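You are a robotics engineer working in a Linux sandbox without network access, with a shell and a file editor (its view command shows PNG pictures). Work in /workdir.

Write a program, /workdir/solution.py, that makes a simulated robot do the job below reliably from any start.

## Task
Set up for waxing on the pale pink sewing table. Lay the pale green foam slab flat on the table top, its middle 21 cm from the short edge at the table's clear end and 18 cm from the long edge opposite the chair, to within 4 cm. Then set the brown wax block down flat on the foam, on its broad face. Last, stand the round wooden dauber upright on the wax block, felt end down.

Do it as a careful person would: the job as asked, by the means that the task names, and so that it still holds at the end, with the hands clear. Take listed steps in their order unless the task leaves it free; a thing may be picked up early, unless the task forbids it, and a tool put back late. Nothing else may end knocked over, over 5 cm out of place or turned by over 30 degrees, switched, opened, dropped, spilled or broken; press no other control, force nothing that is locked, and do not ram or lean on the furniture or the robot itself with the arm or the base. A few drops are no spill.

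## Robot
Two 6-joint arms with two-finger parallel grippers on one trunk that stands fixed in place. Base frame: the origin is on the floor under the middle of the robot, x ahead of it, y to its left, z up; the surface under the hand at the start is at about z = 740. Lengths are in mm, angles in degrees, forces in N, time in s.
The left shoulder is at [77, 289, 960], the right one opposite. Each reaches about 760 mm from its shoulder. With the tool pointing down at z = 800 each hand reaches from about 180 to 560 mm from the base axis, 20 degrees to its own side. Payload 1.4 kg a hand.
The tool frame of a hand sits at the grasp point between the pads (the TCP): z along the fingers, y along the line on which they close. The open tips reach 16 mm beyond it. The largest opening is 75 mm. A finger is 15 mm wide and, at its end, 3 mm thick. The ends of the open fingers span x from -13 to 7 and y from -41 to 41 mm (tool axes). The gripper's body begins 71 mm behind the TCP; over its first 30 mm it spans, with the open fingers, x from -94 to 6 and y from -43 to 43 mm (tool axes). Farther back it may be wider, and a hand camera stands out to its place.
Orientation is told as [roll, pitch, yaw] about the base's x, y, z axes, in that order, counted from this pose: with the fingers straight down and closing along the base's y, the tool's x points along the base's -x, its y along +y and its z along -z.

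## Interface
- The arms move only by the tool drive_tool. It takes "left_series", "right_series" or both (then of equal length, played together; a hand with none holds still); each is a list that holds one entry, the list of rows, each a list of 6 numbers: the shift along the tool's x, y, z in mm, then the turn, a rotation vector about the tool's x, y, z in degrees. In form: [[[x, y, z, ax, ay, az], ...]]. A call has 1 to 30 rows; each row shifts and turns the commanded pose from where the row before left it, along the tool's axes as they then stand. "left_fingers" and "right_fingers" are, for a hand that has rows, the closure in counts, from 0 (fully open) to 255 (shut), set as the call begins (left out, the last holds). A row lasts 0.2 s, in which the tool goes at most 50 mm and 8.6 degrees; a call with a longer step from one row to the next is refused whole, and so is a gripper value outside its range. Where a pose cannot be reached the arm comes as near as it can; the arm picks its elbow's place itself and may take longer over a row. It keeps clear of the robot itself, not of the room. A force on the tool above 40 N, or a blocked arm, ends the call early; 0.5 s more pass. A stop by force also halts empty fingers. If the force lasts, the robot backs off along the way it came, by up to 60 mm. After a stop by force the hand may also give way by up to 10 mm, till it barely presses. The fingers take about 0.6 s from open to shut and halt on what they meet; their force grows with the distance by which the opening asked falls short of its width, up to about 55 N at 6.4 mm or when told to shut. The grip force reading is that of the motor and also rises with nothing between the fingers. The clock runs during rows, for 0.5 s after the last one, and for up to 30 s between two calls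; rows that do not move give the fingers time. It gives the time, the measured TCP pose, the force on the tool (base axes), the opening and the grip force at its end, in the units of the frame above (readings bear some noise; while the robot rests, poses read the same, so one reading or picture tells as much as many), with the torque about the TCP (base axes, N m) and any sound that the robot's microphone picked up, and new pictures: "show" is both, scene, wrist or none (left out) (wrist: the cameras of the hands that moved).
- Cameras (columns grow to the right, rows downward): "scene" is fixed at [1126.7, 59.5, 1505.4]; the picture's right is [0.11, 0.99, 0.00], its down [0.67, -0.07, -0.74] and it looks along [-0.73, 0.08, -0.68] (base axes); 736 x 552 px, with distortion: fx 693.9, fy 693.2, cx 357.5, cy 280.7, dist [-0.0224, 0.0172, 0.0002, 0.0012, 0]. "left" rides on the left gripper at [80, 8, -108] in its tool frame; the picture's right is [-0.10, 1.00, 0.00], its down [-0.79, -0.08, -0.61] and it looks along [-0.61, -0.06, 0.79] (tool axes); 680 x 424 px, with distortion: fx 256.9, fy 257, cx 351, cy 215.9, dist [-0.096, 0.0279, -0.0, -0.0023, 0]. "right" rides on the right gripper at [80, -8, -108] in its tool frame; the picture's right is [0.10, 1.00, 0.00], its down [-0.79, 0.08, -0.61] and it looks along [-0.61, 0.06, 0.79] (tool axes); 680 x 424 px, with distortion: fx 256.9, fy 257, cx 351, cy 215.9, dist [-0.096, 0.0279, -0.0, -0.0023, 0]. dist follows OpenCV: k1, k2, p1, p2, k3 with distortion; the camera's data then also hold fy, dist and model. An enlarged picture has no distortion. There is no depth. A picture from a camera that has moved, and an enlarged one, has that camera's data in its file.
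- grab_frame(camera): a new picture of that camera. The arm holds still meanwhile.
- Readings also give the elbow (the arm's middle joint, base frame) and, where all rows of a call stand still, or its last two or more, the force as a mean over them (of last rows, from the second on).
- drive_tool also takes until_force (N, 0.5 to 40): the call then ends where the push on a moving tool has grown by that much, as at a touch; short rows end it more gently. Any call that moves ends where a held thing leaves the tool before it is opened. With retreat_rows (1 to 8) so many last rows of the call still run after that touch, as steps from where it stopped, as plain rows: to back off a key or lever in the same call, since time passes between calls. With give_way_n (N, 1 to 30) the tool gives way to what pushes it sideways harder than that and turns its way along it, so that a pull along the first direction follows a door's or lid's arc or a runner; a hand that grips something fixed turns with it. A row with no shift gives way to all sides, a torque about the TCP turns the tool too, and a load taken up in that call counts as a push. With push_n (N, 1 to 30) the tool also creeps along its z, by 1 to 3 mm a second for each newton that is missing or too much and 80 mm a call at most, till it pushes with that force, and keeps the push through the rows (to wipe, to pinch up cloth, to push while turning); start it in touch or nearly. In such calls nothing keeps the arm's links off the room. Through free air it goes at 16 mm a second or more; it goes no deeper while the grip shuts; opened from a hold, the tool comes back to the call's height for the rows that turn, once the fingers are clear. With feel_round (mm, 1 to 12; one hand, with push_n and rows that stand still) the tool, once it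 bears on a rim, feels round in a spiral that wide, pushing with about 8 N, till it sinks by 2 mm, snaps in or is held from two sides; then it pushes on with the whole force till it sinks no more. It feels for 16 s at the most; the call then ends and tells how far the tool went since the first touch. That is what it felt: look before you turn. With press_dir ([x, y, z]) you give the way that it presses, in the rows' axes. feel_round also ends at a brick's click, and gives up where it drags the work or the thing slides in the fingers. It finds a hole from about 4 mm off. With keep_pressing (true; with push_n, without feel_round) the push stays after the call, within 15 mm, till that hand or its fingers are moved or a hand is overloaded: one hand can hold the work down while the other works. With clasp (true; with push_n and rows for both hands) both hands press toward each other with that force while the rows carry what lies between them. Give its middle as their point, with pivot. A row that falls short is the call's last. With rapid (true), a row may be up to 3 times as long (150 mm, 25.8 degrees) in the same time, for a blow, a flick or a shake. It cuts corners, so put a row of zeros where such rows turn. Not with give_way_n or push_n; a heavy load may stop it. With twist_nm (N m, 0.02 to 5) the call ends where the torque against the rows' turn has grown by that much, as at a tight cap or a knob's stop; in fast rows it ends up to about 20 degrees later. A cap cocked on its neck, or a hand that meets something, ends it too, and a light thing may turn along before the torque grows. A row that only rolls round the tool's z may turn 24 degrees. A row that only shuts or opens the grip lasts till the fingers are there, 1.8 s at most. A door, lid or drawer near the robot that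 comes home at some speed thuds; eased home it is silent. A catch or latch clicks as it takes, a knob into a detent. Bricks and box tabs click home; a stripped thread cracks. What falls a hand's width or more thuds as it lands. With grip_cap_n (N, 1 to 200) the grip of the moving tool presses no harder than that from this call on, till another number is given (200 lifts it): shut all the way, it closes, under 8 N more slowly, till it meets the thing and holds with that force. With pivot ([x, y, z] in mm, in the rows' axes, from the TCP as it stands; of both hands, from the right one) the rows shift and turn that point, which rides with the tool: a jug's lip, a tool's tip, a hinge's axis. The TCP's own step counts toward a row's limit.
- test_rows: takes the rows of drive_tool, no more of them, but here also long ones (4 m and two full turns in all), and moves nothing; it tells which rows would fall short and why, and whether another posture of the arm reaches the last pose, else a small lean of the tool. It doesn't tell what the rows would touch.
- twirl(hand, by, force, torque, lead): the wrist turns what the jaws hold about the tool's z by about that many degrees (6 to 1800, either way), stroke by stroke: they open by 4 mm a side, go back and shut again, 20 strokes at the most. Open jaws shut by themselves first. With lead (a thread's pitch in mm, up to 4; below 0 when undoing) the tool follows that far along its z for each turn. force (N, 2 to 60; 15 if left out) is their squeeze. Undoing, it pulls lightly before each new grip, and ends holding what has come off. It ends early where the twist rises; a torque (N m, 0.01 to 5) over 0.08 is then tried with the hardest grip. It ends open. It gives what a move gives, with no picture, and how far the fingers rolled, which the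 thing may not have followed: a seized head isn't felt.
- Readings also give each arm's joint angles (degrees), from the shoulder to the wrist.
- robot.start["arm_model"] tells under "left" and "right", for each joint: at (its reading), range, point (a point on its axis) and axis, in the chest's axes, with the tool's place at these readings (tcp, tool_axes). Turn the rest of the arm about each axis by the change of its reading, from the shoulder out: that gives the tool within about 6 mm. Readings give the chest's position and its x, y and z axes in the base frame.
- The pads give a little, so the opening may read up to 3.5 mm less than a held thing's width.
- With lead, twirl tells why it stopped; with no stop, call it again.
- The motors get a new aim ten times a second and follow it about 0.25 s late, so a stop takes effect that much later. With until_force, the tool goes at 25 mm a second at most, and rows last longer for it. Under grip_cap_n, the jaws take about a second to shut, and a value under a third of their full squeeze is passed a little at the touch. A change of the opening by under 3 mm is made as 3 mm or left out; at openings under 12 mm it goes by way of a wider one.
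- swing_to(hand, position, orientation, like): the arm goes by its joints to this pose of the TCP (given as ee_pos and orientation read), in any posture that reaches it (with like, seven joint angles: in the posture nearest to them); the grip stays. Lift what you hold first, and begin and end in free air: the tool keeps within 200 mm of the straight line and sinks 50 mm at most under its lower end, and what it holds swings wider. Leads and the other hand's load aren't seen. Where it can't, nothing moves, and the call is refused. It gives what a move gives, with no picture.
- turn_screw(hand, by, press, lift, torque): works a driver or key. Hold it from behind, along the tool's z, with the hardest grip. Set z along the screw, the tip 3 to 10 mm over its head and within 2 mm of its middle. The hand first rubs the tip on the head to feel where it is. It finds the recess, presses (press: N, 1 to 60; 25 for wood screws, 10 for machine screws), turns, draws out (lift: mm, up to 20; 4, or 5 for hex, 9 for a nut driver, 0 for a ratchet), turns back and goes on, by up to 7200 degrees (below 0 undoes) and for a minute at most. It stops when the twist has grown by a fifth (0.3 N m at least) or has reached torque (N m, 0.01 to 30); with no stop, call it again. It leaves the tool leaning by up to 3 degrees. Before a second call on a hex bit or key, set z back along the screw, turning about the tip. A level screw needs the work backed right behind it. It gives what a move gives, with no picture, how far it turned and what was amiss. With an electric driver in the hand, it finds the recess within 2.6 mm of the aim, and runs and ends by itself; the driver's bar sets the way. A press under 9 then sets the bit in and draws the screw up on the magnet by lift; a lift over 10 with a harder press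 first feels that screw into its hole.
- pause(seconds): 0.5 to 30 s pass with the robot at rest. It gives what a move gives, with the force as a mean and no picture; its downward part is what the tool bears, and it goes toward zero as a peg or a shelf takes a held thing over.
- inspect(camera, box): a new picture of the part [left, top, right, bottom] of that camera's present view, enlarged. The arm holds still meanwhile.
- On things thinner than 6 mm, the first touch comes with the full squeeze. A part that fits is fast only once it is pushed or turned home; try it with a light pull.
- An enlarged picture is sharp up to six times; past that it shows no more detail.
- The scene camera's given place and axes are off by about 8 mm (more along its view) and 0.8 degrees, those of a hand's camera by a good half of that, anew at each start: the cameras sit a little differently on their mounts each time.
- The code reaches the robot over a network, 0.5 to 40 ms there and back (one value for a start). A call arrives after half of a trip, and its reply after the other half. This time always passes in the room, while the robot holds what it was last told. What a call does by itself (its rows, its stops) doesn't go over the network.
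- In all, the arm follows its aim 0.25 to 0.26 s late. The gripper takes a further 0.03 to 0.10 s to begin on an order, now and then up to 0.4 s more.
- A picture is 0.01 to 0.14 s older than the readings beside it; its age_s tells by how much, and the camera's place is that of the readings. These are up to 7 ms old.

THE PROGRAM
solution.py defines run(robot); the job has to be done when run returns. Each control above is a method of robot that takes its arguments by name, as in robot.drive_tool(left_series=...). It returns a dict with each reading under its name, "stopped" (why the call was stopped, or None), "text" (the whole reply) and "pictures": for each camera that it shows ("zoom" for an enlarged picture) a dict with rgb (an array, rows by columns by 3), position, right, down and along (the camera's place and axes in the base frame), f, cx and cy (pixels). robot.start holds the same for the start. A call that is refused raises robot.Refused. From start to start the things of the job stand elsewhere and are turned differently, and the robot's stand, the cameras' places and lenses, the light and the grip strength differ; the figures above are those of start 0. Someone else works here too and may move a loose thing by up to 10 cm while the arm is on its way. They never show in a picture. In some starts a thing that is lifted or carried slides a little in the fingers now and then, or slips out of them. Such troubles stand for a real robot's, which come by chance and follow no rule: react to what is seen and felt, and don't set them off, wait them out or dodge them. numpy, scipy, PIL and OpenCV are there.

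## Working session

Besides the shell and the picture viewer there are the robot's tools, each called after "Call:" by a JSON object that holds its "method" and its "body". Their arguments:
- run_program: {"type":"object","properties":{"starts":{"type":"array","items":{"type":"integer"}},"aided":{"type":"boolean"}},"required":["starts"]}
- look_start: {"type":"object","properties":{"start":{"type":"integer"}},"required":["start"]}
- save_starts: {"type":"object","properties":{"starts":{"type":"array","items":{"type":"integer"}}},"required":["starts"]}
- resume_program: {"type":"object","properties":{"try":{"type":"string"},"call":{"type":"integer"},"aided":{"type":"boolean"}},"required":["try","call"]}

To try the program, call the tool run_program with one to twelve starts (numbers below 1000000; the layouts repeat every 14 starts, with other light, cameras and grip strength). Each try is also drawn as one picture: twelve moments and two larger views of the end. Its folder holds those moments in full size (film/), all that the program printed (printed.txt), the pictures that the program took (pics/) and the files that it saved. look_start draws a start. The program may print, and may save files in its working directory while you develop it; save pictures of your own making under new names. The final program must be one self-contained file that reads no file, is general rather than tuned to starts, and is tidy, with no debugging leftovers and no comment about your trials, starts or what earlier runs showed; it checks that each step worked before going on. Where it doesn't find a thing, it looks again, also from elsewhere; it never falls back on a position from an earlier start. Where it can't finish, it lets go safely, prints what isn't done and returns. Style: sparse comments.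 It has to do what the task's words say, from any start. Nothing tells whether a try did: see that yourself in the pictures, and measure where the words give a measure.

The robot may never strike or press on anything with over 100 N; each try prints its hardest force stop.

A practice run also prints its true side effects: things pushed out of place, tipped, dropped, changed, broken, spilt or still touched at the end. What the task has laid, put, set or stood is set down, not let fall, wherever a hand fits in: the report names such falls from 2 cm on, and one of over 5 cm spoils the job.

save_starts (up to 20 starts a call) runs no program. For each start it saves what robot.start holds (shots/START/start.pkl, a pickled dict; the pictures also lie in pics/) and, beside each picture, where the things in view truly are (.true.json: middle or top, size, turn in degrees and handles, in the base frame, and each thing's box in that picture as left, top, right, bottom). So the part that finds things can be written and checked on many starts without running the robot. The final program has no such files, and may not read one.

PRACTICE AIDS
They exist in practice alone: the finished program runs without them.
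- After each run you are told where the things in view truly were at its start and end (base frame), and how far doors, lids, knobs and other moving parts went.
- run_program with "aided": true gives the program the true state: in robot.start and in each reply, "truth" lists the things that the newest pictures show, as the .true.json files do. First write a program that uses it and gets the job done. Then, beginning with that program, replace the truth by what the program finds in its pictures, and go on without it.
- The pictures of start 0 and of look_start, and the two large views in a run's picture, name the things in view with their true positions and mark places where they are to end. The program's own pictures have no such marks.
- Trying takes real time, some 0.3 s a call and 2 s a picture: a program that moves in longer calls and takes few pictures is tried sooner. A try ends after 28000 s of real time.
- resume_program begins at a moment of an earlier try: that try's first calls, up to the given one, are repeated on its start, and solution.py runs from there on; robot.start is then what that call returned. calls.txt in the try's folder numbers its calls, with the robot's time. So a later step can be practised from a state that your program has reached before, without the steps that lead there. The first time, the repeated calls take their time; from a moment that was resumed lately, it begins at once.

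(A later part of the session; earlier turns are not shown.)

```bash
cd /workdir; cat src/c_vision.py
```

```text
class Table:
    """The table's clear end: where it stands, and where the foam is to lie."""

    STEP = 4.0
    CORNER = np.array([-150.0, -700.0])
    CELLS = 350
    NORMALS = unit(np.diff(OUTLINE, axis=0)) @ np.array([[0.0, 1.0], [-1.0, 0.0]])

    def __init__(self, pictures):
        """Match the outline to the bright-to-dark edges of the pictures, seen from above."""
        cells = np.indices((self.CELLS, self.CELLS)).reshape(2, -1).T * self.STEP + self.CORNER
        points = np.c_[cells, np.full(len(cells), TOP)]
        slopes = sum(picture.slopes(points, self.CELLS) for picture in pictures)
        slopes = (slopes / np.maximum(1, norm(slopes, axis=-1, keepdims=True))).astype(np.float32)
        _, yaw, _ = max(self.match(slopes, yaw, 2.5) for yaw in np.arange(0, 360, 2.0))
        self.fit, yaw, origin = max(self.match(slopes, yaw + d, 0.8) for d in np.arange(-2, 2.1, 0.25))
        self.pose = frame([*origin, TOP], about(Z, yaw))
        inward = [FROM_BACK_EDGE, FROM_SHORT_EDGE]
        self.goal = carry(self.pose, np.r_[np.linalg.solve(self.NORMALS[:2], inward), 0])[0]

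    def match(self, slopes, yaw, blur):
        rotation = about(Z, yaw)[:2, :2]
        edges = np.array([np.linspace(a, b, 150)[12:-12] for a, b in zip(OUTLINE, OUTLINE[1:])])
        edges = edges @ rotation.T / self.STEP
        low = np.floor(edges.min((0, 1))) - 1
        cells = np.round(edges - low).astype(int)
        pattern = np.zeros((*cells.max((0, 1)) + 2, 2), np.float32)
        for edge, normal in zip(cells, self.NORMALS @ rotation.T):
            pattern[edge[:, 0], edge[:, 1]] = normal
        pad = 100
        padded = np.pad(slopes, [(pad, pad), (pad, pad), (0, 0)])
        score = cv2.GaussianBlur(cv2.matchTemplate(padded, pattern, cv2.TM_CCORR), (0, 0), blur)
        best = np.unravel_index(score.argmax(), score.shape)
        origin = (np.array(best) - pad - low) * self.STEP + self.CORNER
        return float(score.max()), float(yaw), tuple(origin)

    def inset(self, points):
        """Distances inward from each of the three edges."""
        local = ((points - self.pose[:3, 3]) @ self.pose[:3, :3])[..., :2]
        return local @ self.NORMALS.T - (OUTLINE[:3] * self.NORMALS).sum(1)

    def spots(self, step, margin):
        points = carry(self.pose, grid(np.arange(0, 590, step), np.arange(-610, 0, step), [0]))
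        return points[self.inset(points).min(1) > margin]

    def machine_distance(self, points):
        return box_distance(points, self.pose @ frame(MACHINE_MIDDLE), MACHINE_SIZE)


def camera_pose(shot):
    axes = np.array([shot["right"], shot["down"], shot["along"]], float).T
    return frame(shot["position"], turn(turn_vector(axes)))


class Picture:
    """An undistorted picture whose colours are taken relative to the table top's."""

    PAD = 40

    def __init__(self, shot, camera, table_points):
        rgb = cv2.GaussianBlur(np.asarray(shot["rgb"], np.float32), (0, 0), 0.6)
        self.camera, self.f = camera, shot["f"]
        self.centre = np.array([shot["cx"], shot["cy"]]) + self.PAD
        lens = np.array([[self.f, 0, shot["cx"]], [0, shot.get("fy", self.f), shot["cy"]], [0, 0, 1]])
        plain = np.array([[self.f, 0, self.centre[0]], [0, self.f, self.centre[1]], [0, 0, 1]])
        height, width = rgb.shape[:2]
        size = (width + 2 * self.PAD, height + 2 * self.PAD)
        distortion = np.array(shot.get("dist", np.zeros(5)), float)
        u, v = cv2.initUndistortRectifyMap(lens, distortion, None, plain, size, cv2.CV_32FC1)
        self.valid = (u >= 0) & (u <= width - 1) & (v >= 0) & (v <= height - 1)
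        self.raw = cv2.remap(rgb, u, v, cv2.INTER_LINEAR, borderMode=cv2.BORDER_REPLICATE)
        self.rgb = self.raw / self.table_colour(table_points)
        self.hidden = ~self.valid | (self.rgb[..., 1] < 0.42)
        self.glare = self.raw[..., 0] >= 248
        red, green, blue = np.moveaxis(self.rgb, -1, 0)
        self.tint = {"green": green - red, "brown": red - blue}
        masks = {"green": (green - red > np.maximum(0.065 * green, 0.03)) & (green > 0.3)
                 & (red > 0.75 * green) & (abs(blue / (green + 1e-3) - 0.93) < 0.1) & ~self.glare,
                 "brown": (red - blue > np.maximum(0.2 * red, 0.07)) & (green < 0.925 * red)}
        self.masks = {colour: cv2.morphologyEx((mask & self.valid).astype(np.uint8), cv2.MORPH_OPEN,
                                               np.ones((3, 3))) > 0 for colour, mask in masks.items()}

    def table_colour(self, points):
        pixels = self.project(points)
        u, v = pixels[self.sample(self.valid, pixels) > 0.9].astype(int).T
        colours = (self.raw[v, u] if len(u) > 15 else self.raw[self.valid][::50]) + 1
        colours = colours[colours[:, 1] >= 0.7 * np.percentile(colours[:, 1], 80)]
        level = np.median(colours[:, 1])
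        unclipped = colours[colours.max(1) < 249]
        if len(unclipped) > 0.15 * len(colours):
            colours = unclipped
        return level * np.median(colours / colours[:, 1:2], axis=0)

    def project(self, points):
        local = (points - self.camera[:3, 3]) @ self.camera[:3, :3]
        return self.centre + self.f * local[..., :2] / np.maximum(local[..., 2:], 5.0)

    def rays(self, pixels):
        flat = (pixels - self.centre) / self.f
        return np.c_[flat, np.ones(len(flat))] @ self.camera[:3, :3].T

    @staticmethod
    def sample(image, pixels):
        return map_coordinates(image, [pixels[..., 1], pixels[..., 0]], np.float32, order=1)

    def slopes(self, points, cells):
        """The brightness gradient over a square grid of points on the table's plane."""
        pixels = self.project(points).reshape(cells, cells, 2)
        level = self.sample(self.rgb[..., 2], pixels)
        seen = cv2.erode((self.sample(self.valid, pixels) > 0.9).astype(np.uint8), np.ones((5, 5)))
        seen &= cv2.dilate(level, np.ones((5, 5))) > 0.6
        slopes = np.dstack(np.gradient(cv2.GaussianBlur(level, (0, 0), 0.7))) / 0.06
        return seen[..., None] * slopes / np.maximum(1, norm(slopes, axis=-1, keepdims=True))

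    def hull(self, points):
        pixels = self.project(points)
        return pixels[cv2.convexHull(pixels.astype(np.float32), returnPoints=False)[:, 0]]

    def silhouette(self, parts):
        """The mask of convex parts, and the share of them that lies on the canvas."""
        mask = np.zeros(self.valid.shape, np.uint8)
        canvas = np.float32([[0, 0], [1, 0], [1, 1], [0, 1]]) * np.float32(mask.shape[::-1])
        shown = whole = 1e-6
        for part in parts:
            if carry(inv(self.camera), part)[:, 2].min() < 8:
                return np.zeros(mask.shape, bool), 0.0
            hull = self.hull(part).astype(np.float32)
            cv2.fillConvexPoly(mask, np.round(hull * 16).astype(np.int32), 1, shift=4)
            shown += cv2.intersectConvexConvex(hull, canvas)[0]
            whole += cv2.contourArea(hull)
        return mask > 0, shown / whole

    def outside(self, parts, pixels):
        """Signed distances of pixels from the outline of convex parts."""
        distances = []
        for part in parts:
            hull = self.hull(part)
            normals = unit(np.roll(hull, -1, 0) - hull)[:, ::-1] * [1, -1]
            distances.append((pixels @ normals.T - (hull * normals).sum(1)).max(1))
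        return np.min(distances, axis=0)

    def drop_edge_band(self, table):
        """The table's wooden edge is as brown as the wax; treat it as unknown ground."""
        v, u = np.nonzero(self.masks["brown"])
        eye, rays = self.camera[:3, 3], self.rays(np.c_[u, v])
        start = table.inset(eye)
        with np.errstate(divide="ignore", invalid="ignore"):
            depth = -start / (table.inset(eye + rays) - start)
            height = eye[2] + depth * rays[:, 2:]
        band = ((start < 0) & (depth > 0) & (height < TOP + 1)).any(1)
        self.masks["brown"][v[band], u[band]] = False
        self.hidden[v[band], u[band]] = True

    def rim(self, blob, colour, hidden):
        """Sub-pixel outline points of a blob, and which of them border on open background."""
        contours = cv2.findContours(blob.astype(np.uint8), cv2.RETR_EXTERNAL, cv2.CHAIN_APPROX_NONE)[0]
        contours = [contour[:, 0].astype(float) for contour in contours]
        points = np.vstack(contours)
        normals = np.vstack([unit(np.roll(c, -3, 0) - np.roll(c, 3, 0))[:, ::-1] * [-1, 1]
                             for c in contours])
        stride = len(points) // 160 + 1
        points, normals = points[::stride], normals[::stride]
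        across = points[:, None] + normals[:, None] * np.arange(-3, 4.1, 0.5)[:, None]
        profile = self.sample(self.tint[colour], across)
        inner, outer = profile[:, :4].max(1, keepdims=True), profile[:, -3:].mean(1, keepdims=True)
        filled = np.clip(2 * (profile - outer) / np.maximum(inner - outer, 1e-3) - 0.5, 0, 1)
        filled[:, :2] = 1
        free = (self.sample(hidden, across[:, -3:]).max(1) < 0.3) & (outer < 0.5 * inner)[:, 0]
        shift = np.where(free, 0.5 * filled.sum(1) - 2.9, -1.0)
        return points + normals * shift[:, None], free

    def fingertip(self, expected):
        """The pixel of a dark fingertip near the expected one, if it stands out cleanly."""
        left, top = np.round(expected).astype(int) - [30, 34]
        patch = self.rgb[top:top + 80, left:left + 60, 0]
        patch = cv2.resize(patch, None, fx=4, fy=4, interpolation=cv2.INTER_CUBIC)
        dark = patch < (np.percentile(patch[-60:], 10) + np.median(patch[:160])) / 2
        labels = cv2.connectedComponents(dark.astype(np.uint8))[1]
        if not labels[-1].any():
            return None
        v, u = np.nonzero(labels == np.bincount(labels[-1][labels[-1] > 0]).argmax())
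        v, first = v - v.min(), v.min()
        widths = np.array([(v == row).sum() for row in (12, 32, 64)]) / 4
        if first < 8 or (abs(widths - [7.5, 12.5, 20.5]) > [2, 3, 5]).any():
            return None
        return np.array([left + (u[v < 6].mean() + 0.5) / 4 - 0.5, top + first / 4 - 0.5])


class Thing:
    """A thing's shape, and what is known of its pose."""

    def __init__(self, name, colour, size, parts, stances, give):
        self.name, self.colour, self.size, self.parts = name, colour, np.array(size, float), parts
        self.stances, self.give = stances, give
        self.round = size[0] == size[1]
        self.cloud = lathe((19, -33), (18, -15), (16, 0), (16, 15), (16, 27), (6, 33)) \
            if self.round else box_cloud(size, 12)
        self.body = parts + [lathe((19, -33), (19, -21))] if self.round else parts
        self.pose = None
        self.fresh = False
        self.settled = False

    @property
    def middle(self):
        return self.pose[:3, 3]

    @property
    def up(self):
        """The direction of the thing that is to point upward."""
        axis = self.pose[:3, 2]
        return axis if self.round or axis[2] > 0 else -axis

    @property
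    def tilt(self):
        return np.degrees(np.arccos(np.clip(self.up[2], -1, 1)))

    @property
    def foot(self):
        return carry(self.pose, self.cloud)[:, 2].min()

    def placed(self, pose):
        return [carry(pose, part) for part in self.parts]

    def depth(self, rotation):
        """How far the thing reaches below its middle when turned so."""
        return -(rotation[..., 2, :] @ self.cloud.T).min(-1)

    def distance(self, points):
        if not self.round:
            return box_distance(points, self.pose, self.size)
        local = (points - self.middle) @ self.pose[:3, :3]
        return box_distance(norm(local[..., :2], axis=-1)[..., None] * X + local * Z, np.eye(4), self.size)

    def covers(self, point, margin=0.0):
        """Whether a point lies over the thing's level top, by a margin."""
        local = (np.r_[point[:2], self.middle[2]] - self.middle) @ self.pose[:3, :3]
        return self.tilt < 20 and bool((abs(local[:2]) < self.size[:2] / 2 - margin).all())

    def like(self, pose, other):
        """Of the poses that look the same as this one, the nearest to the other."""
        if self.round:
            return frame(pose[:3, 3], aligning(other[:3, 2], pose[:3, 2]) @ other[:3, :3])
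        twins = [pose @ np.diag([a, b, a * b, 1]) for a, b in grid((1, -1), (1, -1))]
        return max(twins, key=lambda twin: (twin * other)[:3, :3].sum())


def make_things():
    flat = about(Z, np.arange(0, 180, 15))
    edgewise = np.vstack([flat @ about(X, 90), flat @ about(Y, 90)])
    lying = about(Z, np.arange(0, 360, 20)) @ about(Y, 93)
    wood = [lathe((17.9, -21.5), (17.9, -15.3), (8.7, -8.7)), lathe((8.7, -9), (8.7, 7)),
            lathe((8.7, 6.2), (15.8, 17.2), (15.8, 27.1), (9.5, 29.9), (1, 32))]
    return (Thing("foam slab", "green", [220, 92, 22], [rounded_box([220.5, 92.5, 22], 3.5)], flat, 1.2),
            Thing("wax block", "brown", [70, 45, 22], [rounded_box([69.4, 44.7, 22], 3.7)],
                  np.vstack([flat, edgewise]), 0.5),
            Thing("dauber", "brown", [38, 38, 66], wood,
                  np.vstack([[np.eye(3)], lying]), 0.5))


class Sighting:
    """A thing's shape fitted to the outline of its colour in one picture."""

    def __init__(self, picture, thing, guess, taken):
        self.picture, self.thing, self.pose = picture, thing, guess
        self.mask = picture.masks[thing.colour] & ~taken
        self.hidden = (picture.hidden & ~self.mask) | taken
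        self.slack = self.strain = self.richness = np.inf
        self.rate()

    def rate(self):
        self.shape, shown = self.picture.silhouette(self.thing.placed(self.pose))
        area = self.shape.sum()
        self.overlap = self.visible = 0.0
        if area < 40:
            return
        left, top, width, height = cv2.boundingRect(self.shape.astype(np.uint8))
        pad = int(0.4 * np.sqrt(area))
        self.window = np.s_[max(top - pad, 0):top + height + pad, max(left - pad, 0):left + width + pad]
        shape, mask = self.shape[self.window], self.mask[self.window]
        labels = cv2.connectedComponents(mask.astype(np.uint8))[1]
        self.blob = np.isin(labels, np.unique(labels[shape & mask]))
        exposed = shape & ~self.hidden[self.window]
        if self.thing.colour == "green":
            exposed &= ~self.picture.glare[self.window]
        self.visible = shown * exposed.sum() / area
        self.overlap = (shape & mask).sum() / max((exposed | self.blob).sum(), 1)

    def refine(self, spread):
        """Fit the pose; spread is a square root of the covariance of the guess."""
        guess, thing, picture = self.pose, self.thing, self.picture
        prior, step = inv(spread), np.zeros(6)
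        for scales in ((30, 20, 12, 8, 5, 3), (3, 2, 1.5, 1, 1, 1)):
            if self.overlap < 0.05:
                return self
            blob = np.zeros_like(self.mask)
            blob[self.window] = self.blob
            rim, free = picture.rim(blob, thing.colour, self.hidden)
            noise = np.hypot(0.6, thing.give * 0.5 * picture.f / norm(offset(guess, picture.camera)[:3]))
            trust = np.sqrt(min(1.0, 25 / len(rim))) / noise
            for scale in scales:
                trials = nudged(guess, step + 0.02 * np.vstack([np.zeros(6), np.eye(6)]))
                misfit, *others = [picture.outside(thing.placed(t), rim) for t in trials]
                weight = trust * (free | (misfit > 0)) / np.hypot(1, misfit / (scale * noise))
                slope = (np.array(others) - misfit).T / 0.02 * weight[:, None]
                change = -np.linalg.solve(slope.T @ slope + prior.T @ prior,
                                          slope.T @ (misfit * weight) + prior.T @ prior @ step)
                step = step + change
            self.pose = nudged(guess, step)
            self.rate()
        # The outline may lie a little in or out all round; that must not count as depth.
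        basis, root = np.linalg.qr(np.vstack([np.c_[weight, slope], np.diag([1 / 0.5] + [1e-6] * 6)]))
        basis, root = basis[:-7, 1:], root[1:, 1:]
        floor = root * thing.give * np.array([1, 1, 1, 1.2, 1.2, 1.2])
        whiten = inv(np.linalg.cholesky(np.eye(6) + floor @ floor.T))
        self.root = whiten @ root
        self.rest = whiten @ (basis.T @ (misfit * weight) + root @ change)
        self.strain = norm(prior @ step)
        self.slack = np.average(np.minimum(abs(misfit) / noise, 3), weights=(free | (misfit > 0)) + 1e-3)
        red, _, blue = picture.rgb[self.shape & self.mask].T
        self.richness = np.median(1 - blue / red) if len(red) else 0.0
        return self

    def good(self, visible):
        return (self.overlap > 0.78 and self.visible > visible and self.slack < 1.1
                and self.strain < 3.5 and (self.richness < 0.5 or not self.thing.round))

    @property
    def merit(self):
        up = self.pose[2, 2] if self.thing.round else abs(self.pose[2, 2])
        return self.overlap - 0.15 * self.slack - 0.01 * self.strain - 0.04 * (up < 0.9)

    def misfit(self, camera, pose):
        """How badly a camera pose and a pose of the thing explain this sighting, in sigmas."""
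        seen = self.picture.camera @ inv(camera) @ pose
        return self.root @ offset(seen, self.thing.like(self.pose, seen)) + self.rest
```

```bash
cd /workdir; cat src/d_world.py
```

```text
class World:
    """One Kalman filter over the cameras' errors, the joints' errors and the things' poses."""

    JOINT_ERROR = [1.0, 2.0, 2.0, 2.5, 1.6, 3.5]
    MOUNT_ERROR = [4.5, 4.5, 5.5, 0.5, 0.5, 0.5]
    BACKLASH = 0.17
    TIP = np.array([5.0, 39.7, 16.0])

    def __init__(self, robot, arms, things):
        self.robot, self.arms, self.things = robot, arms, things
        blocks = {"scene": [12.0] * 3 + [0.7] * 3}
        for name in arms:
            blocks[name, "joints"] = self.JOINT_ERROR
            blocks[name, "backlash"] = [self.BACKLASH] * 6
            blocks[name, "mount"] = self.MOUNT_ERROR
        blocks.update({thing: [1.0] * 6 for thing in things})
        self.part = {key: slice(6 * i, 6 * i + 6) for i, key in enumerate(blocks)}
        self.cov = np.diag(np.concatenate(list(blocks.values())) ** 2)
        self.state = np.zeros(len(self.cov))
        self.scene = camera_pose(robot.start["pictures"]["scene"])
        self.last_q = {name: arm.q_read for name, arm in arms.items()}
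        self.tips_seen = dict.fromkeys(product(arms, (-1, 1)), 0)
        self.table = None
        self.shots = []
        self.held = self.holder = self.in_hand = self.last_shot = None
        for name, arm in arms.items():
            joints, truth = self.part[name, "joints"], arm.pose
            self.accept(self.solve(lambda s: offset(arm.forward(arm.q_read + s[joints]), truth)[:3] / 6,
                                   [(name, "joints")]))

    def camera(self, name, state, q_read=None):
        if name == "scene":
            return nudged(self.scene, state[self.part["scene"]])
        arm = self.arms[name]
        q = (arm.q_read if q_read is None else q_read) + self.joint_error(name, state)
        return arm.forward(q) @ nudged(arm.mount, state[self.part[name, "mount"]])

    def joint_error(self, name, state):
        return state[self.part[name, "joints"]] + state[self.part[name, "backlash"]]

    @staticmethod
    def camera_keys(name):
        return ["scene"] if name == "scene" else [(name, k) for k in ("joints", "backlash", "mount")]

    def slope(self, function, state, keys):
        value = function(state)
        slope = np.zeros((len(value), len(state)))
        for i in np.r_[tuple(self.part[key] for key in keys)]:
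            trial = state.copy()
            trial[i] += 0.01
            slope[:, i] = (function(trial) - value) / 0.01
        return value, slope

    def solve(self, misfit, keys):
        """An iterated Kalman update: the new state and covariance, and how surprising it was."""
        state = self.state
        for _ in range(3):
            value, slope = self.slope(misfit, state, keys)
            news = slope @ (state - self.state) - value
            weight = inv(slope @ self.cov @ slope.T + np.eye(len(value)))
            gain = self.cov @ slope.T @ weight
            state = self.state + gain @ news
        cov = self.cov - gain @ slope @ self.cov
        return state, (cov + cov.T) / 2, news @ weight @ news

    def accept(self, update):
        self.state, self.cov, _ = update
        for thing in self.things:
            if thing.pose is not None:
                thing.pose = nudged(thing.pose, self.state[self.part[thing]])
            self.state[self.part[thing]] = 0
        for name, arm in self.arms.items():
            arm.error = self.joint_error(name, self.state)

    def reset(self, thing, pose, spread):
        part = self.part[thing]
        self.cov[part, :] = self.cov[:, part] = 0
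        self.cov[part, part] = np.diag(np.square(spread))
        thing.pose, thing.settled = pose, True

    def take(self, thing, arm, in_hand):
        self.held, self.holder, self.in_hand = thing, arm, in_hand

    def release(self):
        """The held thing is expected on whatever lies under it."""
        thing, pose = self.held, self.holder.pose @ self.in_hand
        pose[2, 3] = self.level_under(thing, pose[:3, 3]) + thing.depth(pose[:3, :3])
        thing.pose, thing.settled = pose, False
        self.held = self.holder = None

    def forget(self, thing):
        thing.pose, thing.settled = None, False

    def age_backlash(self, name):
        """What was learnt of a joint's backlash fades as that joint moves."""
        q, part = self.arms[name].q_read, self.part[name, "backlash"]
        keep = np.exp(-abs(q - self.last_q[name]).max() / 30)
        self.last_q[name] = q
        self.state[part] *= keep
        self.cov[part, :] *= keep
        self.cov[:, part] *= keep
        self.cov[part, part] += (1 - keep ** 2) * self.BACKLASH ** 2 * np.eye(6)

    def picture(self, name, shot, q_read=None):
        ground = self.table.spots(15, 30) if self.table else \
            grid(range(300, 650, 15), range(-150, 250, 15), [TOP])
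        return Picture(shot, self.camera(name, self.state, q_read), ground)

    def remember(self, name, shot):
        self.shots.append((name, shot, self.arms[name].q_read if name in self.arms else None))

    def locate_table(self):
        self.table = Table([self.picture(*shot) for shot in self.shots])

    def see_fingertips(self, name, picture):
        arm, part = self.arms[name], self.part[name, "mount"]
        for side in (-1, 1):
            tip = self.TIP * [1, side, 1] + side * Y * (arm.gap - OPEN) / 2

            def pixel(state):
                local = carry(inv(nudged(arm.mount, state[part])), tip)[0]
                return picture.centre + picture.f * local[:2] / local[2]

            seen = picture.fingertip(pixel(self.state)) if self.tips_seen[name, side] < 4 else None
            if seen is not None:
                update = self.solve(lambda s: (pixel(s) - seen) / 1.0, [(name, "mount")])
                if update[2] < 14:
                    self.accept(update)
                    self.tips_seen[name, side] += 1

    def level_under(self, thing, point):
        """The height of what would bear the thing at this point."""
        below = self.things[:self.things.index(thing)]
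        return max([TOP] + [b.middle[2] + b.size[2] / 2 for b in below
                            if b.pose is not None and b is not self.held and b.covers(point)])

    def search(self, picture, thing, taken, spread):
        """Fit the thing, in any way that it can rest, to the blobs of its colour on the table."""
        mask = (picture.masks[thing.colour] & ~taken).astype(np.uint8)
        _, _, stats, middles = cv2.connectedComponentsWithStats(mask)
        eye, guesses = picture.camera[:3, 3], []
        levels = {TOP} | {self.level_under(thing, b.middle) for b in self.things if b.pose is not None}
        for area, ray in zip(stats[1:, cv2.CC_STAT_AREA], picture.rays(middles[1:])):
            for level, rotation in product(levels, thing.stances):
                depth = (level + thing.depth(rotation) - eye[2]) / min(ray[2], -1e-3)
                point = eye + depth * ray
                share = area * (depth / picture.f) ** 2 / norm(ray) / thing.size.prod() ** (2 / 3)
                inset = self.table.inset(point)
                near = thing.pose is None or norm(point - thing.middle) < 180
                if (near and ray[2] < -0.2 and 0.2 < share < 4 and inset.min() > -40 and inset[1] < 620
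                        and abs(self.level_under(thing, point) - level) < 5):
                    guesses.append(Sighting(picture, thing, frame(point, rotation), taken))
        guesses.sort(key=lambda s: -s.overlap * min(s.visible, 0.7))
        upright = [s for s in guesses if s.pose[2, 2] > 0.9]
        return [s.refine(spread) for s in upright[:3] + [s for s in guesses if s not in upright][:4]
                if s.overlap > 0.3]

    def sight(self, picture, thing, taken, doubt):
        if thing is self.held:
            if thing.colour == "green":
                return None
            tool = self.holder.pose
            axes = block_diag(tool[:3, :3], tool[:3, :3])
            sighting = Sighting(picture, thing, tool @ self.in_hand, taken)
            sighting.refine(axes * [6, 1, 6, 1.5, 8, 1.5])
            return sighting if sighting.good(0.3) else None
        spread = np.diag(np.hypot([60, 60, 4, 4, 4, 40], doubt))
        found = []
        if thing.pose is not None:
            found = [Sighting(picture, thing, thing.pose, taken).refine(spread)]
            if found[0].good(0.35) and found[0].merit > 0.8:
                return found[0]
        found = [s for s in found + self.search(picture, thing, taken, spread) if s.good(0.55)]
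        return max(found, key=lambda s: s.merit, default=None)

    def fuse(self, name, sighting):
        """Add a sighting to the filter; one that does not fit means that the thing has moved."""
        thing = sighting.thing
        keys = self.camera_keys(name) + [thing]

        def misfit(state):
            return sighting.misfit(self.camera(name, state), nudged(thing.pose, state[self.part[thing]]))

        if thing.settled:
            update = self.solve(misfit, keys)
            if update[2] < 25:
                self.accept(update)
                return True
        if sighting.visible < (0.8 if thing.settled else 0.55) or sighting.merit < 0.72:
            return False
        pose = self.camera(name, self.state) @ inv(sighting.picture.camera) @ sighting.pose
        stance = max(thing.stances, key=lambda s: (thing.like(pose, frame(Z, s))[2, :3] @ s[2]))
        twin = thing.like(pose, frame(Z, stance))
        rotation = aligning(twin[:3, :3] @ stance[2], Z) @ twin[:3, :3]
        level = self.level_under(thing, pose[:3, 3])
        firm = [0.5, 0.4, 0.4] if level == TOP else [1.0, 0.7, 0.7]
        self.reset(thing, frame(np.r_[pose[:2, 3], level + thing.depth(rotation)], rotation),
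                   [100, 100, *firm, 40])
        update = self.solve(misfit, keys)
        if update[2] > 14:
            self.reset(thing, pose, [100, 100, 8, 15, 15, 40])
            update = self.solve(misfit, keys)
        self.accept(update)
        return True

    def look(self, name, shot=None):
        """Take in a picture from one camera; returns the things that it showed."""
        self.last_shot = shot = shot or self.robot.grab_frame(camera=name)["pictures"][name]
        arm = self.arms.get(name)
        if arm:
            self.age_backlash(name)
        picture = self.picture(name, shot)
        if arm:
            if not self.held:
                self.see_fingertips(name, picture)
            picture.camera = self.camera(name, self.state)
            fingers = [carry(arm.pose, finger_cloud(arm.gap, side)) for side in (-1, 1)]
            picture.hidden |= picture.silhouette(fingers)[0] & (picture.rgb[..., 1] < 0.6)
        picture.drop_edge_band(self.table)
        if self.held:
            self.held.pose = self.holder.pose @ self.in_hand
        slope = self.slope(lambda s: offset(self.camera(name, s), picture.camera), self.state,
                           self.camera_keys(name))[1]
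        doubt = np.sqrt(np.diag(slope @ self.cov @ slope.T))
        doubt[:3] += 3 * doubt[3:].max()

        poses = {t: t.pose for t in self.things if t.pose is not None}
        sightings = {}
        for thing in self.things[:0:-1] * 2 + self.things[:1]:
            others = [carry(pose, part) for other, pose in poses.items() for part in other.body
                      if other is not thing and other.colour == "brown"]
            taken = cv2.dilate(picture.silhouette(others)[0].astype(np.uint8), np.ones((5, 5)))
            taken = (taken > 0) & ~picture.masks["green"]
            sightings[thing] = self.sight(picture, thing, taken, doubt)
            if sightings[thing]:
                poses[thing] = sightings[thing].pose
        seen = set()
        for thing in self.things:
            sighting = sightings[thing]
            if sighting and thing is self.held and arm is self.holder:
                self.in_hand = inv(sighting.picture.camera @ inv(self.camera(name, self.state))
                                   @ arm.pose) @ sighting.pose
                seen.add(thing)
            elif sighting and thing is not self.held and self.fuse(name, sighting):
                thing.fresh = True
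                seen.add(thing)
        return seen
```

```bash
cd /workdir; cat src/e_plan.py
```

```text
Plan = namedtuple("Plan", "arm thing targets grip")


class Planner:
    """Chooses grips, placings, views and routes that an arm can reach and that touch nothing."""

    BITE = 25.0
    STAND_OFF = 60.0
    YAWS = about(Z, np.arange(-180, 180, 15))

    def __init__(self, world):
        self.world = world
        self.foam, self.wax, self.dauber = world.things
        self.opening = {self.foam: OPEN, self.wax: 70.0, self.dauber: 62.0}

    def gaps(self, points, skip):
        """The least distance of each set of points from each obstacle; the table comes first."""
        gaps = [points[..., 2] - TOP, self.world.table.machine_distance(points) - 30, points[..., 0] - 130]
        gaps += [thing.distance(points) for thing in self.world.things
                 if thing.pose is not None and thing not in skip and thing is not self.world.held]
        return np.min(gaps, axis=-1)

    def strain(self, arm, poses, gap, skip):
        """A cost for working at these tool poses; infinite where the arm cannot."""
        around = [poses, poses @ frame(-self.STAND_OFF * Z), shifted(poses, 45 * Z)]
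        room = arm.room(arm.inverse(np.array(around))).min(0)
        cost = np.where(room > 1, np.maximum(20 - room, 0) ** 2 / 60, np.inf)
        able = np.isfinite(cost)
        if able.any():
            height, *gaps = self.gaps(carry(poses[able], hand_cloud(gap)), skip)
            tightness = (np.maximum(22 - np.array(gaps), 0) ** 2).sum(0) / 50
            cost[able] += np.where((height > -3) & (np.min(gaps, axis=0) > 1), tightness, np.inf)
        return cost

    def grips(self, thing):
        """The tool poses in which the fingers can take the thing, and a cost for each."""
        axes = thing.pose[:3, :3].T
        leans, best, floor = np.arange(-20, 46, 5), 0, thing.foot + 5
        if thing is self.foam:
            # Too wide for the jaws anywhere but across a corner.
            corners = grid((-1, 1), (-1, 1))
            inward = -unit(corners @ axes[:2])
            closings = np.cross(thing.up, inward)
            spots = thing.middle + corners * thing.size[:2] / 2 @ axes[:2] + self.BITE * inward - 9 * thing.up
            anchor, leans, best, floor = [1, 0, 16], leans[leans >= 20], 35, TOP + 4
        elif thing.round:
            closings = self.YAWS @ Y if thing.tilt < 30 else unit(np.cross([Z, -Z], thing.up))
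            spots, anchor = thing.middle + 22 * thing.up, [-6, 0, -2]
        else:
            closings = np.outer([1, -1], axes[1] if abs(axes[1, 2]) < 0.7 else axes[2])
            spots, anchor = thing.middle, [-4, 0, 8]
        rotations = np.array([hand_axes(closings, lean) for lean in leans])
        poses = frame(spots - rotations @ anchor, rotations).reshape(-1, 4, 4)
        lowest = carry(poses, finger_cloud(0, 1))[..., 2].min(-1)
        poses[:, 2, 3] += np.maximum(floor - lowest, 0)
        return poses, np.repeat(abs(leans - best) / 15, len(closings))

    def standing(self, thing, points, rotation=None):
        """Poses of the thing set down at points, in every heading."""
        if rotation is None:
            rotation = aligning(thing.up, Z) @ thing.pose[:3, :3]
        points = np.reshape(points, (-1, 1, 3)) + thing.depth(rotation) * Z
        return frame(points, self.YAWS @ rotation).reshape(-1, 4, 4)

    def stacked(self, thing):
        """The poses in which the thing may end."""
        if thing is self.foam:
            return self.standing(thing, self.world.table.goal)
        support = self.foam if thing is self.wax else self.wax
        return self.standing(thing, support.middle + support.size[2] / 2 * Z)

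    def aside(self, thing, rotation=None, least=0.0):
        """Poses on the bare table, out of the foam's way."""
        table = self.world.table
        spots = table.spots(45, 70)
        spots = spots[(norm(spots - table.goal, axis=1) > 165) & (norm(spots - thing.middle, axis=1) > least)]
        spots = spots[self.gaps(spots[:, None] + 10 * Z, [thing])[1:].min(0) > 70]
        return self.standing(thing, spots[np.argsort(norm(spots - thing.middle, axis=1))[:12]], rotation)

    def placer(self, thing, targets, skip=()):
        """A function that gives the cheapest tool pose, and its cost, for setting the thing down."""
        points = carry(targets, thing.cloud)
        level = points[..., 2].min(initial=np.inf)
        skip = [thing, *skip, *(other for other in self.world.things if other.pose is not None
                                and carry(other.pose, other.cloud)[:, 2].max() < level + 6)]
        gap = self.gaps(points, skip)[1:].min(0)
        roomy = gap > (18 if thing is self.foam else 4)
        targets, crowding = targets[roomy], np.maximum(45 - gap[roomy], 0) ** 2 / 100

        def placing(arm, grip):
            if not len(targets):
                return np.inf, None
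            poses = targets @ inv(thing.pose) @ grip
            change = offset(poses, grip)
            cost = crowding + norm(change[:, :3], axis=1) / 100 + abs(change[:, 5]) / 40
            cost += self.strain(arm, poses, self.opening[thing], skip)
            return cost.min(), poses[cost.argmin()]

        return placing

    def plan(self, thing, targets, skip=()):
        """The cheapest way of taking the thing to one of the poses that targets() gives, if any."""
        placing = self.placer(thing, targets(), skip)
        grips, liking = self.grips(thing)
        options = []
        for arm in self.world.arms.values():
            cost = liking + self.strain(arm, grips, self.opening[thing], [thing, *skip])
            for i in np.argsort(cost)[:min(np.isfinite(cost).sum(), 50)]:
                options.append((cost[i] + placing(arm, grips[i])[0], Plan(arm, thing, targets, grips[i])))
        cost, plan = min(options, key=lambda option: option[0], default=(np.inf, None))
        return plan if np.isfinite(cost) else None

    def bulk(self, arm):
        """The hand and its load, in the tool's frame. The foam hangs down from its pinched corner."""
        world = self.world
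        if arm is not world.holder:
            return hand_cloud(arm.gap)
        load = carry(world.in_hand, world.held.cloud)
        if world.held is self.foam:
            load -= np.outer(12 + 0.15 * norm(load, axis=1), arm.pose[2, :3])
        return np.vstack([hand_cloud(arm.gap), load])

    def clear(self, arm, goal):
        """Whether a straight move comes no nearer to anything than its ends do."""
        gaps = self.gaps(carry(arm.forward(arm.line(arm.pose, goal)), self.bulk(arm)), ())
        return (gaps.min(1) > np.minimum(gaps[:, [0, -1]].min(1) - 4, 6)).all()

    def route(self, arm, goal):
        """A joint path to a tool pose, no higher than it takes to clear everything."""
        start, held, cloud = arm.pose, self.world.held, self.bulk(arm)
        ends = np.array([start, goal])
        wanted = np.minimum(self.gaps(carry(ends, cloud), ()).min(1) - 3, 15 if held in (self.wax, self.dauber) else 28)
        options = []
        for rise in (None, 0, 15, 30, 50, 80, 120, 170):
            lifts = np.zeros(2) if rise is None else ends[:, 2, 3].max() + rise - ends[:, 2, 3]
            inward = unit((arm.points[0] - ends[:, :3, 3]) * [1, 1, 0])
            first, last = shifted(ends, lifts[:, None] * (Z + 0.15 * inward))
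            across = np.linspace(arm.inverse(first), arm.inverse(last), 25)
            path = np.vstack([arm.line(start, first), across, arm.line(last, goal)])
            if arm.room(path).min() > min(arm.room(path[[0, -1]]).min(), 0) - 1:
                spare = (self.gaps(carry(arm.forward(across), cloud), ()).min(1) - wanted).min()
                options.append((min(spare, 0), path))
                if spare >= 0:
                    break
        spare, path = max(options, key=lambda option: option[0], default=(-np.inf, None))
        if spare < -12:
            raise Setback("no clear way for the hand")
        return path

    def view(self, arm, point, slant):
        """A tool pose from which the hand's camera sees a point, from one side or straight on."""
        outward = point - arm.points[0]
        heading = np.degrees(np.arctan2(outward[1], outward[0])) + slant
        swing, lean, distance = grid(range(-60, 61, 15), range(-20, 31, 10), (290, 340, 420, 520)).T
        rotations = hand_axes(about(Z, heading + swing) @ Y, lean)
        # The point is kept in the upper part of the picture, clear of the fingers.
        ahead = carry(arm.mount, distance[:, None] * unit(np.array([0, -0.33, 1])))
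        poses = frame(point - (rotations @ ahead[..., None])[..., 0], rotations)
        gaps = self.gaps(carry(poses, hand_cloud(OPEN)), ()).min(0)
        able = (arm.room(arm.inverse(poses)) > 6) & (gaps > 45)
        cost = abs(swing) / 20 + abs(lean) / 12 + distance / 40
        return poses[able][cost[able].argmin()] if able.any() else None
```

```bash
cd /workdir; cat src/f_job.py; cat dev/trace.py
```

```text
class Job:
    """Looks at what is still to do, does the next step, and looks again."""

    STEPS = 30

    def __init__(self, robot):
        self.arms = {name: Arm(robot, name) for name in ("left", "right")}
        self.foam, self.wax, self.dauber = self.things = make_things()
        self.world = World(robot, self.arms, self.things)
        self.planner = Planner(self.world)
        self.lifts = Counter()
        self.pictures = robot.start["pictures"]
        self.plan = None
        self.grasped = self.snags = 0

    def park(self, arm):
        home = frame([300, 1.27 * arm.points[0, 1], TOP + 220], DOWN)
        if norm(offset(home, arm.pose)[:3]) > 40:
            arm.follow(self.planner.route(arm, home), 40)

    def go(self, arm, goal):
        if (abs(offset(goal, arm.pose)) < [45, 45, 45, 8, 8, 8]).all() and self.planner.clear(arm, goal):
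            arm.reach(goal, pace=9, within=3.5)
        else:
            self.travel(arm, goal)

    def travel(self, arm, goal):
        for other in self.arms.values():
            if other is not arm:
                self.park(other)
        arm.follow(self.planner.route(arm, goal), 22 if self.world.held else 36)

    def look_at(self, point, slant=0, arm=None):
        """Bring a hand's camera to bear on a point; returns the things that it saw."""
        arm = arm or min(self.arms.values(), key=lambda a: norm(point - a.points[0]))
        pose = self.planner.view(arm, point, slant)
        if pose is None:
            return set()
        self.travel(arm, pose)
        return self.world.look(arm.name)

    def calibrate(self):
        world = self.world
        for name, shot in self.pictures.items():
            world.remember(name, shot)
        world.locate_table()
        for name in ("scene", *self.arms):
            world.look(name, self.pictures[name])
        world.locate_table()
        middle = np.mean([world.table.goal] + [t.middle for t in self.things if t.pose is not None], axis=0)
        for arm, slant in product(list(self.arms.values())[::-1], (-30, 30)):
            self.look_at(middle, slant, arm)
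            world.remember(arm.name, world.last_shot)
        world.locate_table()

    def find(self, thing):
        """Make sure of where a thing is, looking from more and more places."""
        if thing.fresh:
            return True
        world = self.world
        if thing.pose is not None:
            for slant in (0, 45, -45):
                if thing in self.look_at(thing.middle, slant) or thing in world.look("scene"):
                    return True
            world.forget(thing)
        for slant, spot in product((0, 50), grid((140, 420), (-130, -320, -490), [0])):
            if thing in world.look("scene") or thing in self.look_at(carry(world.table.pose, spot)[0], slant):
                return True
        return False

    def rests_on(self, thing, support, margin=0.0):
        return (thing.pose is not None and support.pose is not None and support.covers(thing.middle, margin)
                and thing.middle[2] > support.middle[2] + support.size[2] / 2)

    def in_place(self, thing):
        if thing.pose is None or thing is self.world.held or thing.tilt > 9:
            return False
        if thing is self.foam:
            allowed = 32 if self.rests_on(self.wax, thing) or self.lifts[thing] > 1 else 18
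            miss = thing.middle - self.world.table.goal
            return norm(miss[:2]) < allowed and miss[2] < 17 and thing.tilt < 5
        if thing is self.wax:
            return self.rests_on(thing, self.foam, 24)
        return self.rests_on(thing, self.wax, 11)

    def next_plan(self, thing):
        """A move that brings the thing to its place, or that makes way for that."""
        planner = self.planner

        def aside(other, rotation=None):
            return planner.plan(other, lambda: planner.aside(other, rotation, 60))

        later = [t for t in self.things[self.things.index(thing) + 1:] if t.pose is not None][::-1]
        for other in later:
            if self.rests_on(other, thing, -5):
                return aside(other)
        if thing is self.wax and thing.tilt > 55:
            # Standing on a narrow face: lean it past its balance and let it settle.
            return aside(thing, about(unit(np.cross(thing.up, Z)), 50) @ thing.pose[:3, :3])
        plan = planner.plan(thing, lambda: planner.stacked(thing))
        for skip in [[other] for other in later] + [later] * (len(later) > 1):
            if plan is None and planner.plan(thing, lambda: planner.stacked(thing), skip):
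                plan = aside(skip[0])
        if plan is None and thing is not self.foam:
            plan = aside(thing) or aside(thing, thing.pose[:3, :3])
        return plan

    def renewed(self, thing, grip):
        """The same grip on the thing as it is now known to lie."""
        grips = self.planner.grips(thing)[0]
        change = offset(grips, grip)
        if thing.round and thing.tilt < 30:
            change[:, :3] = 0
        grips = grips[(norm(change[:, :3], axis=1) + 2 * norm(change[:, 3:], axis=1)).argmin()]
        if (abs(offset(grips, grip)) > [25, 25, 25, 12, 12, 12]).any():
            raise Setback(f"the {thing.name} has been moved")
        return grips

    def look(self, arm):
        return self.world.look(arm.name) | self.world.look("scene")

    def holding(self):
        gap = self.world.holder.gap
        return gap > max(1.2, self.grasped - 6)

    def pick(self, plan):
        arm, thing, _, grip = plan
        world, planner = self.world, self.planner
        if abs(arm.gap - planner.opening[thing]) > 3:
            arm.fingers(planner.opening[thing])
        for distance in (planner.STAND_OFF, 25):
            self.go(arm, grip @ frame(-distance * Z))
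            if thing not in self.look(arm):
                thing.fresh = False
                raise Setback(f"the {thing.name} is not where it was")
            grip = self.renewed(thing, grip)
        arm.reach(grip, pace=7)
        world.look(arm.name)
        grip = self.renewed(thing, grip)
        if norm(offset(grip, arm.pose)[:3]) > 3.5 and arm.reach(grip, pace=5) > 7:
            raise Setback(f"the hand does not get to the {thing.name}")
        before = arm.pose
        arm.fingers(0, 200 if thing is self.foam else 25)
        least, most = {self.foam: (1.5, 25), self.wax: (17, 50), self.dauber: (25, 39)}[thing]
        if not least < arm.gap < most:
            raise Setback(f"the fingers missed the {thing.name}")
        in_hand = inv(before) @ thing.pose
        if thing is not self.foam:
            in_hand[1, 3] = 0
        world.take(thing, arm, in_hand)
        self.plan, self.grasped, self.snags = plan, arm.gap, 0
        self.lifts[thing] += 1

    def release_pose(self):
        arm, thing, targets, _ = self.plan
        if not self.holding():
            raise Setback(f"the {thing.name} has slipped out")
        thing.pose = arm.pose @ self.world.in_hand
        cost, pose = self.planner.placer(thing, targets())(arm, arm.pose)
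        if not np.isfinite(cost):
            raise Setback(f"there is no room for the {thing.name}")
        return pose

    def place(self):
        arm = self.world.holder
        if not self.snags:
            arm.reach(shifted(arm.pose, 20 * Z), pace=7, tries=1)
            self.world.look(arm.name)
        for height in (35, 12):
            self.go(arm, shifted(self.release_pose(), height * Z))
            self.look(arm)
        pose = self.release_pose()
        if norm(offset(pose, arm.pose)[:2]) > 8:
            raise Setback("the place has shifted")
        if arm.reach(shifted(pose, -2 * Z), pace=4, within=3, tries=2) > 12:
            raise Setback("something is in the way below")
        self.let_go(arm)

    def let_go(self, arm):
        """Open the fingers, draw them back along their length and see what is left."""
        world = self.world
        opening = self.planner.opening.get(world.held, OPEN)
        if world.held:
            world.release()
        for thing in self.things:
            thing.fresh = False
        arm.fingers(opening)
        arm.follow(arm.line(arm.pose, arm.pose @ frame(-self.planner.STAND_OFF * Z)), 10)
        world.look(arm.name)

    def put_down(self):
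        """Lower the held thing onto whatever is under it."""
        world = self.world
        arm, thing = world.holder, world.held
        thing.pose = arm.pose @ world.in_hand
        try:
            arm.reach(shifted(arm.pose, (world.level_under(thing, thing.middle) - thing.foot) * Z), 4, tries=1)
        finally:
            self.let_go(arm)

    def recover(self):
        world = self.world
        if world.held and self.holding():
            self.snags += 1
            if self.snags == 3:
                self.plan = self.plan._replace(targets=lambda: self.planner.aside(world.held))
            elif self.snags > 4:
                self.put_down()
        elif world.held:
            self.let_go(world.holder)
        else:
            for arm in self.arms.values():
                if self.planner.gaps(carry(arm.pose, hand_cloud(arm.gap)), ()).min() < 12:
                    self.let_go(arm)

    def undone(self):
        """The first thing that is not seen to be in its place."""
        self.world.look("scene")
        return next((t for t in self.things if not (self.find(t) and self.in_place(t))), None)

    def step(self):
        """Do the next move; returns False when there is nothing more that can be done."""
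        if not self.world.held:
            thing = self.undone()
            if thing is None:
                for thing in self.things:
                    thing.fresh = False
                self.look_at(self.dauber.middle, 30)
                thing = self.undone()
            plan = self.next_plan(thing) if thing and thing.pose is not None else None
            if plan is None:
                return False
            self.pick(plan)
        self.place()
        return True

    def attempt(self, action):
        try:
            return action()
        except (Setback, self.world.robot.Refused) as setback:
            print("Setback:", setback)
            return None

    def run(self):
        self.attempt(self.calibrate)
        for _ in range(self.STEPS):
            more = self.attempt(self.step)
            if more is None:
                self.attempt(self.recover)
            elif not more:
                break
        if self.world.held:
            self.attempt(self.put_down)
        undone = [thing.name for thing in self.things if not (thing.fresh and self.in_place(thing))]
        print("Not in place: " + ", ".join(undone) if undone else "Done.")


def run(robot):
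    Job(robot).run()


# ---- development tracing ----
import pickle as _pk, time as _tm, traceback as _tb
np.set_printoptions(precision=1, suppress=True, linewidth=200)
_S = dict(truth={}, t=0, n=0, log=[], ev=[])


class _Rec:
    def __init__(self, robot):
        self._r, self.start = robot, robot.start
        self.note(robot.start)
        _S['log'].append(('start', None, robot.start))

    def note(self, r):
        for t in r.get('truth') or []:
            n = 'foam slab' if 'corners' in t else 'wax block' if 'wax' in t['name'] else 'dauber' if t['name'] == 'felt dauber' else 'table'
            _S['truth'][n] = dict(t, call=_S['n'])
        _S['t'] = r.get('time', _S['t'])

    def __getattr__(self, k):
        f = getattr(self._r, k)
        if not callable(f) or isinstance(f, type):
            return f

        def g(**kw):
            r = f(**kw)
            _S['n'] += 1
            self.note(r)
            _S['log'].append((k, kw, r))
            if r.get('stopped'):
                print('   STOP', r['stopped'])
            return r
        return g


_OUT = []
_print = print


def print(*a):
    _OUT.append(' '.join(map(str, a)))
    if not str(a[0])[:4].strip().isdigit():
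        _print(_S['n'], *a)


def _p(*a):
    print('%3d %5.1f' % (_S['n'], _S['t']), *a)


def _wrap(cls, name, before=None, after=None):
    f = getattr(cls, name)

    def g(self, *a, **k):
        if before:
            before(self, *a, **k)
        r = f(self, *a, **k)
        if after:
            after(self, r, *a, **k)
        return r
    setattr(cls, name, g)


def _hl(p):
    y = p[:3, 1]
    h = np.degrees(np.arctan2(-y[0], y[1]))
    d = about(Z, -h) @ p[:3, 2]
    return '%s h%.0f l%.0f' % (p[:3, 3].round(), h, np.degrees(np.arctan2(d[0], -d[2])))


def _tile(s, label):
    p = s.picture
    im = np.clip(p.rgb[..., ::-1] * 190, 0, 255).astype(np.uint8)
    hs = [p.hull(x) for x in s.thing.placed(s.pose)]
    A = np.vstack(hs); c = (A.min(0) + A.max(0)) / 2; r = min(max(np.ptp(A, axis=0)) * .75 + 8, 330); k = 110 / r
    M = np.array([[k, 0, 110 - k * c[0]], [0, k, 110 - k * c[1]]]); t = cv2.warpAffine(im, M, (220, 220))
    m = cv2.warpAffine(s.mask.astype(np.uint8), M, (220, 220), flags=cv2.INTER_NEAREST)
    cv2.drawContours(t, cv2.findContours(m, cv2.RETR_LIST, cv2.CHAIN_APPROX_NONE)[0], -1, (255, 128, 0), 1)
    for h in hs:
        cv2.polylines(t, [np.clip((h * k + M[:, 2]) * 16, -1e5, 1e5).astype(np.int32)], True, (0, 0, 255), 1, cv2.LINE_AA, 4)
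    cv2.putText(t, label, (2, 12), 0, .42, (0, 0, 200), 1)
    cv2.putText(t, 'o%.2f v%.2f s%.1f k%.2f r%.2f' % (s.overlap, s.visible, s.strain, s.slack, s.richness), (2, 214), 0, .4, (0, 0, 200), 1)
    return t


def _look_after(w, seen, name, shot=None):
    out = []
    for t in w.things:
        if t.pose is None:
            out.append('%s:none' % t.name[0]); continue
        T = _S['truth'].get(t.name)
        m = (w.holder.pose @ w.in_hand)[:3, 3] if t is w.held else t.middle
        e = '%s/%s' % ((m - T['centre']).round().astype(int), T.get('tilt', '')) if T and T['call'] == _S['n'] else (m.round().astype(int) if t in seen else '')
        out.append('%s%s%s t%.0f' % (t.name[0].upper() if t in seen else t.name[0], '*' if t is w.held else ' ', e, t.tilt))
    if w.held:
        out.append('ih %s %s' % (w.in_hand[:3, 3], (w.in_hand[:3, :3].T @ Z).round(2) * 100))
        T = _S['truth'].get('foam slab')
        if w.held is w.things[0] and T and T['call'] == _S['n']:
            out.append(str([int(c[2]) for c in T['corners']]))
    _p('look', name[0], ' | '.join(out))


_wrap(World, 'look', after=_look_after)
_wrap(World, 'locate_table', after=lambda w, r: _p('table', w.table.goal, round(w.table.fit), (np.array(_S['truth']['table']['top']) + [-104, -182, 0]) if 'table' in _S['truth'] else ''))
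_wrap(Job, 'pick', before=lambda j, p: _p('PICK', p.arm.name, p.thing.name, _hl(p.grip)))
_wrap(Job, 'release_pose', after=lambda j, r: _p('release', _hl(r)))
_wrap(Job, 'travel', after=lambda j, r, arm, goal: _p('travel', arm.name, _hl(goal), 'miss', offset(arm.pose, goal)))
_wrap(Arm, 'reach', after=lambda arm, r, goal, **k: _p('reach', arm.name, _hl(goal), 'miss', offset(arm.pose, goal), 'F', _S['log'][-1][2].get(arm.name + '_contact_force')))
_wrap(Arm, 'fingers', after=lambda arm, r, *a, **k: _p('fingers', arm.name, a, arm.gap, _S['log'][-1][2].get(arm.name + '_grip_force')))
_wrap(World, 'take', after=lambda w, r, t, a, ih: _S['ev'].append((_S['n'], 'take', t.name, a.name, ih.copy())))
_wrap(World, 'release', after=lambda w, r: _S['ev'].append((_S['n'], 'release')))
_wrap(World, 'forget', after=lambda w, r, t: (_S['ev'].append((_S['n'], 'forget', t.name)), _p('FORGET', t.name)))
_run = run


def run(robot):
    try:
        _run(_Rec(robot))
    except Exception:
        print(_tb.format_exc())
    finally:
        _pk.dump(_S['log'], open('log.pkl', 'wb'))
        open('trace.txt', 'w').write('\n'.join(_OUT) + '\n')
        _pk.dump(_S['ev'], open('ev.pkl', 'wb'))
```

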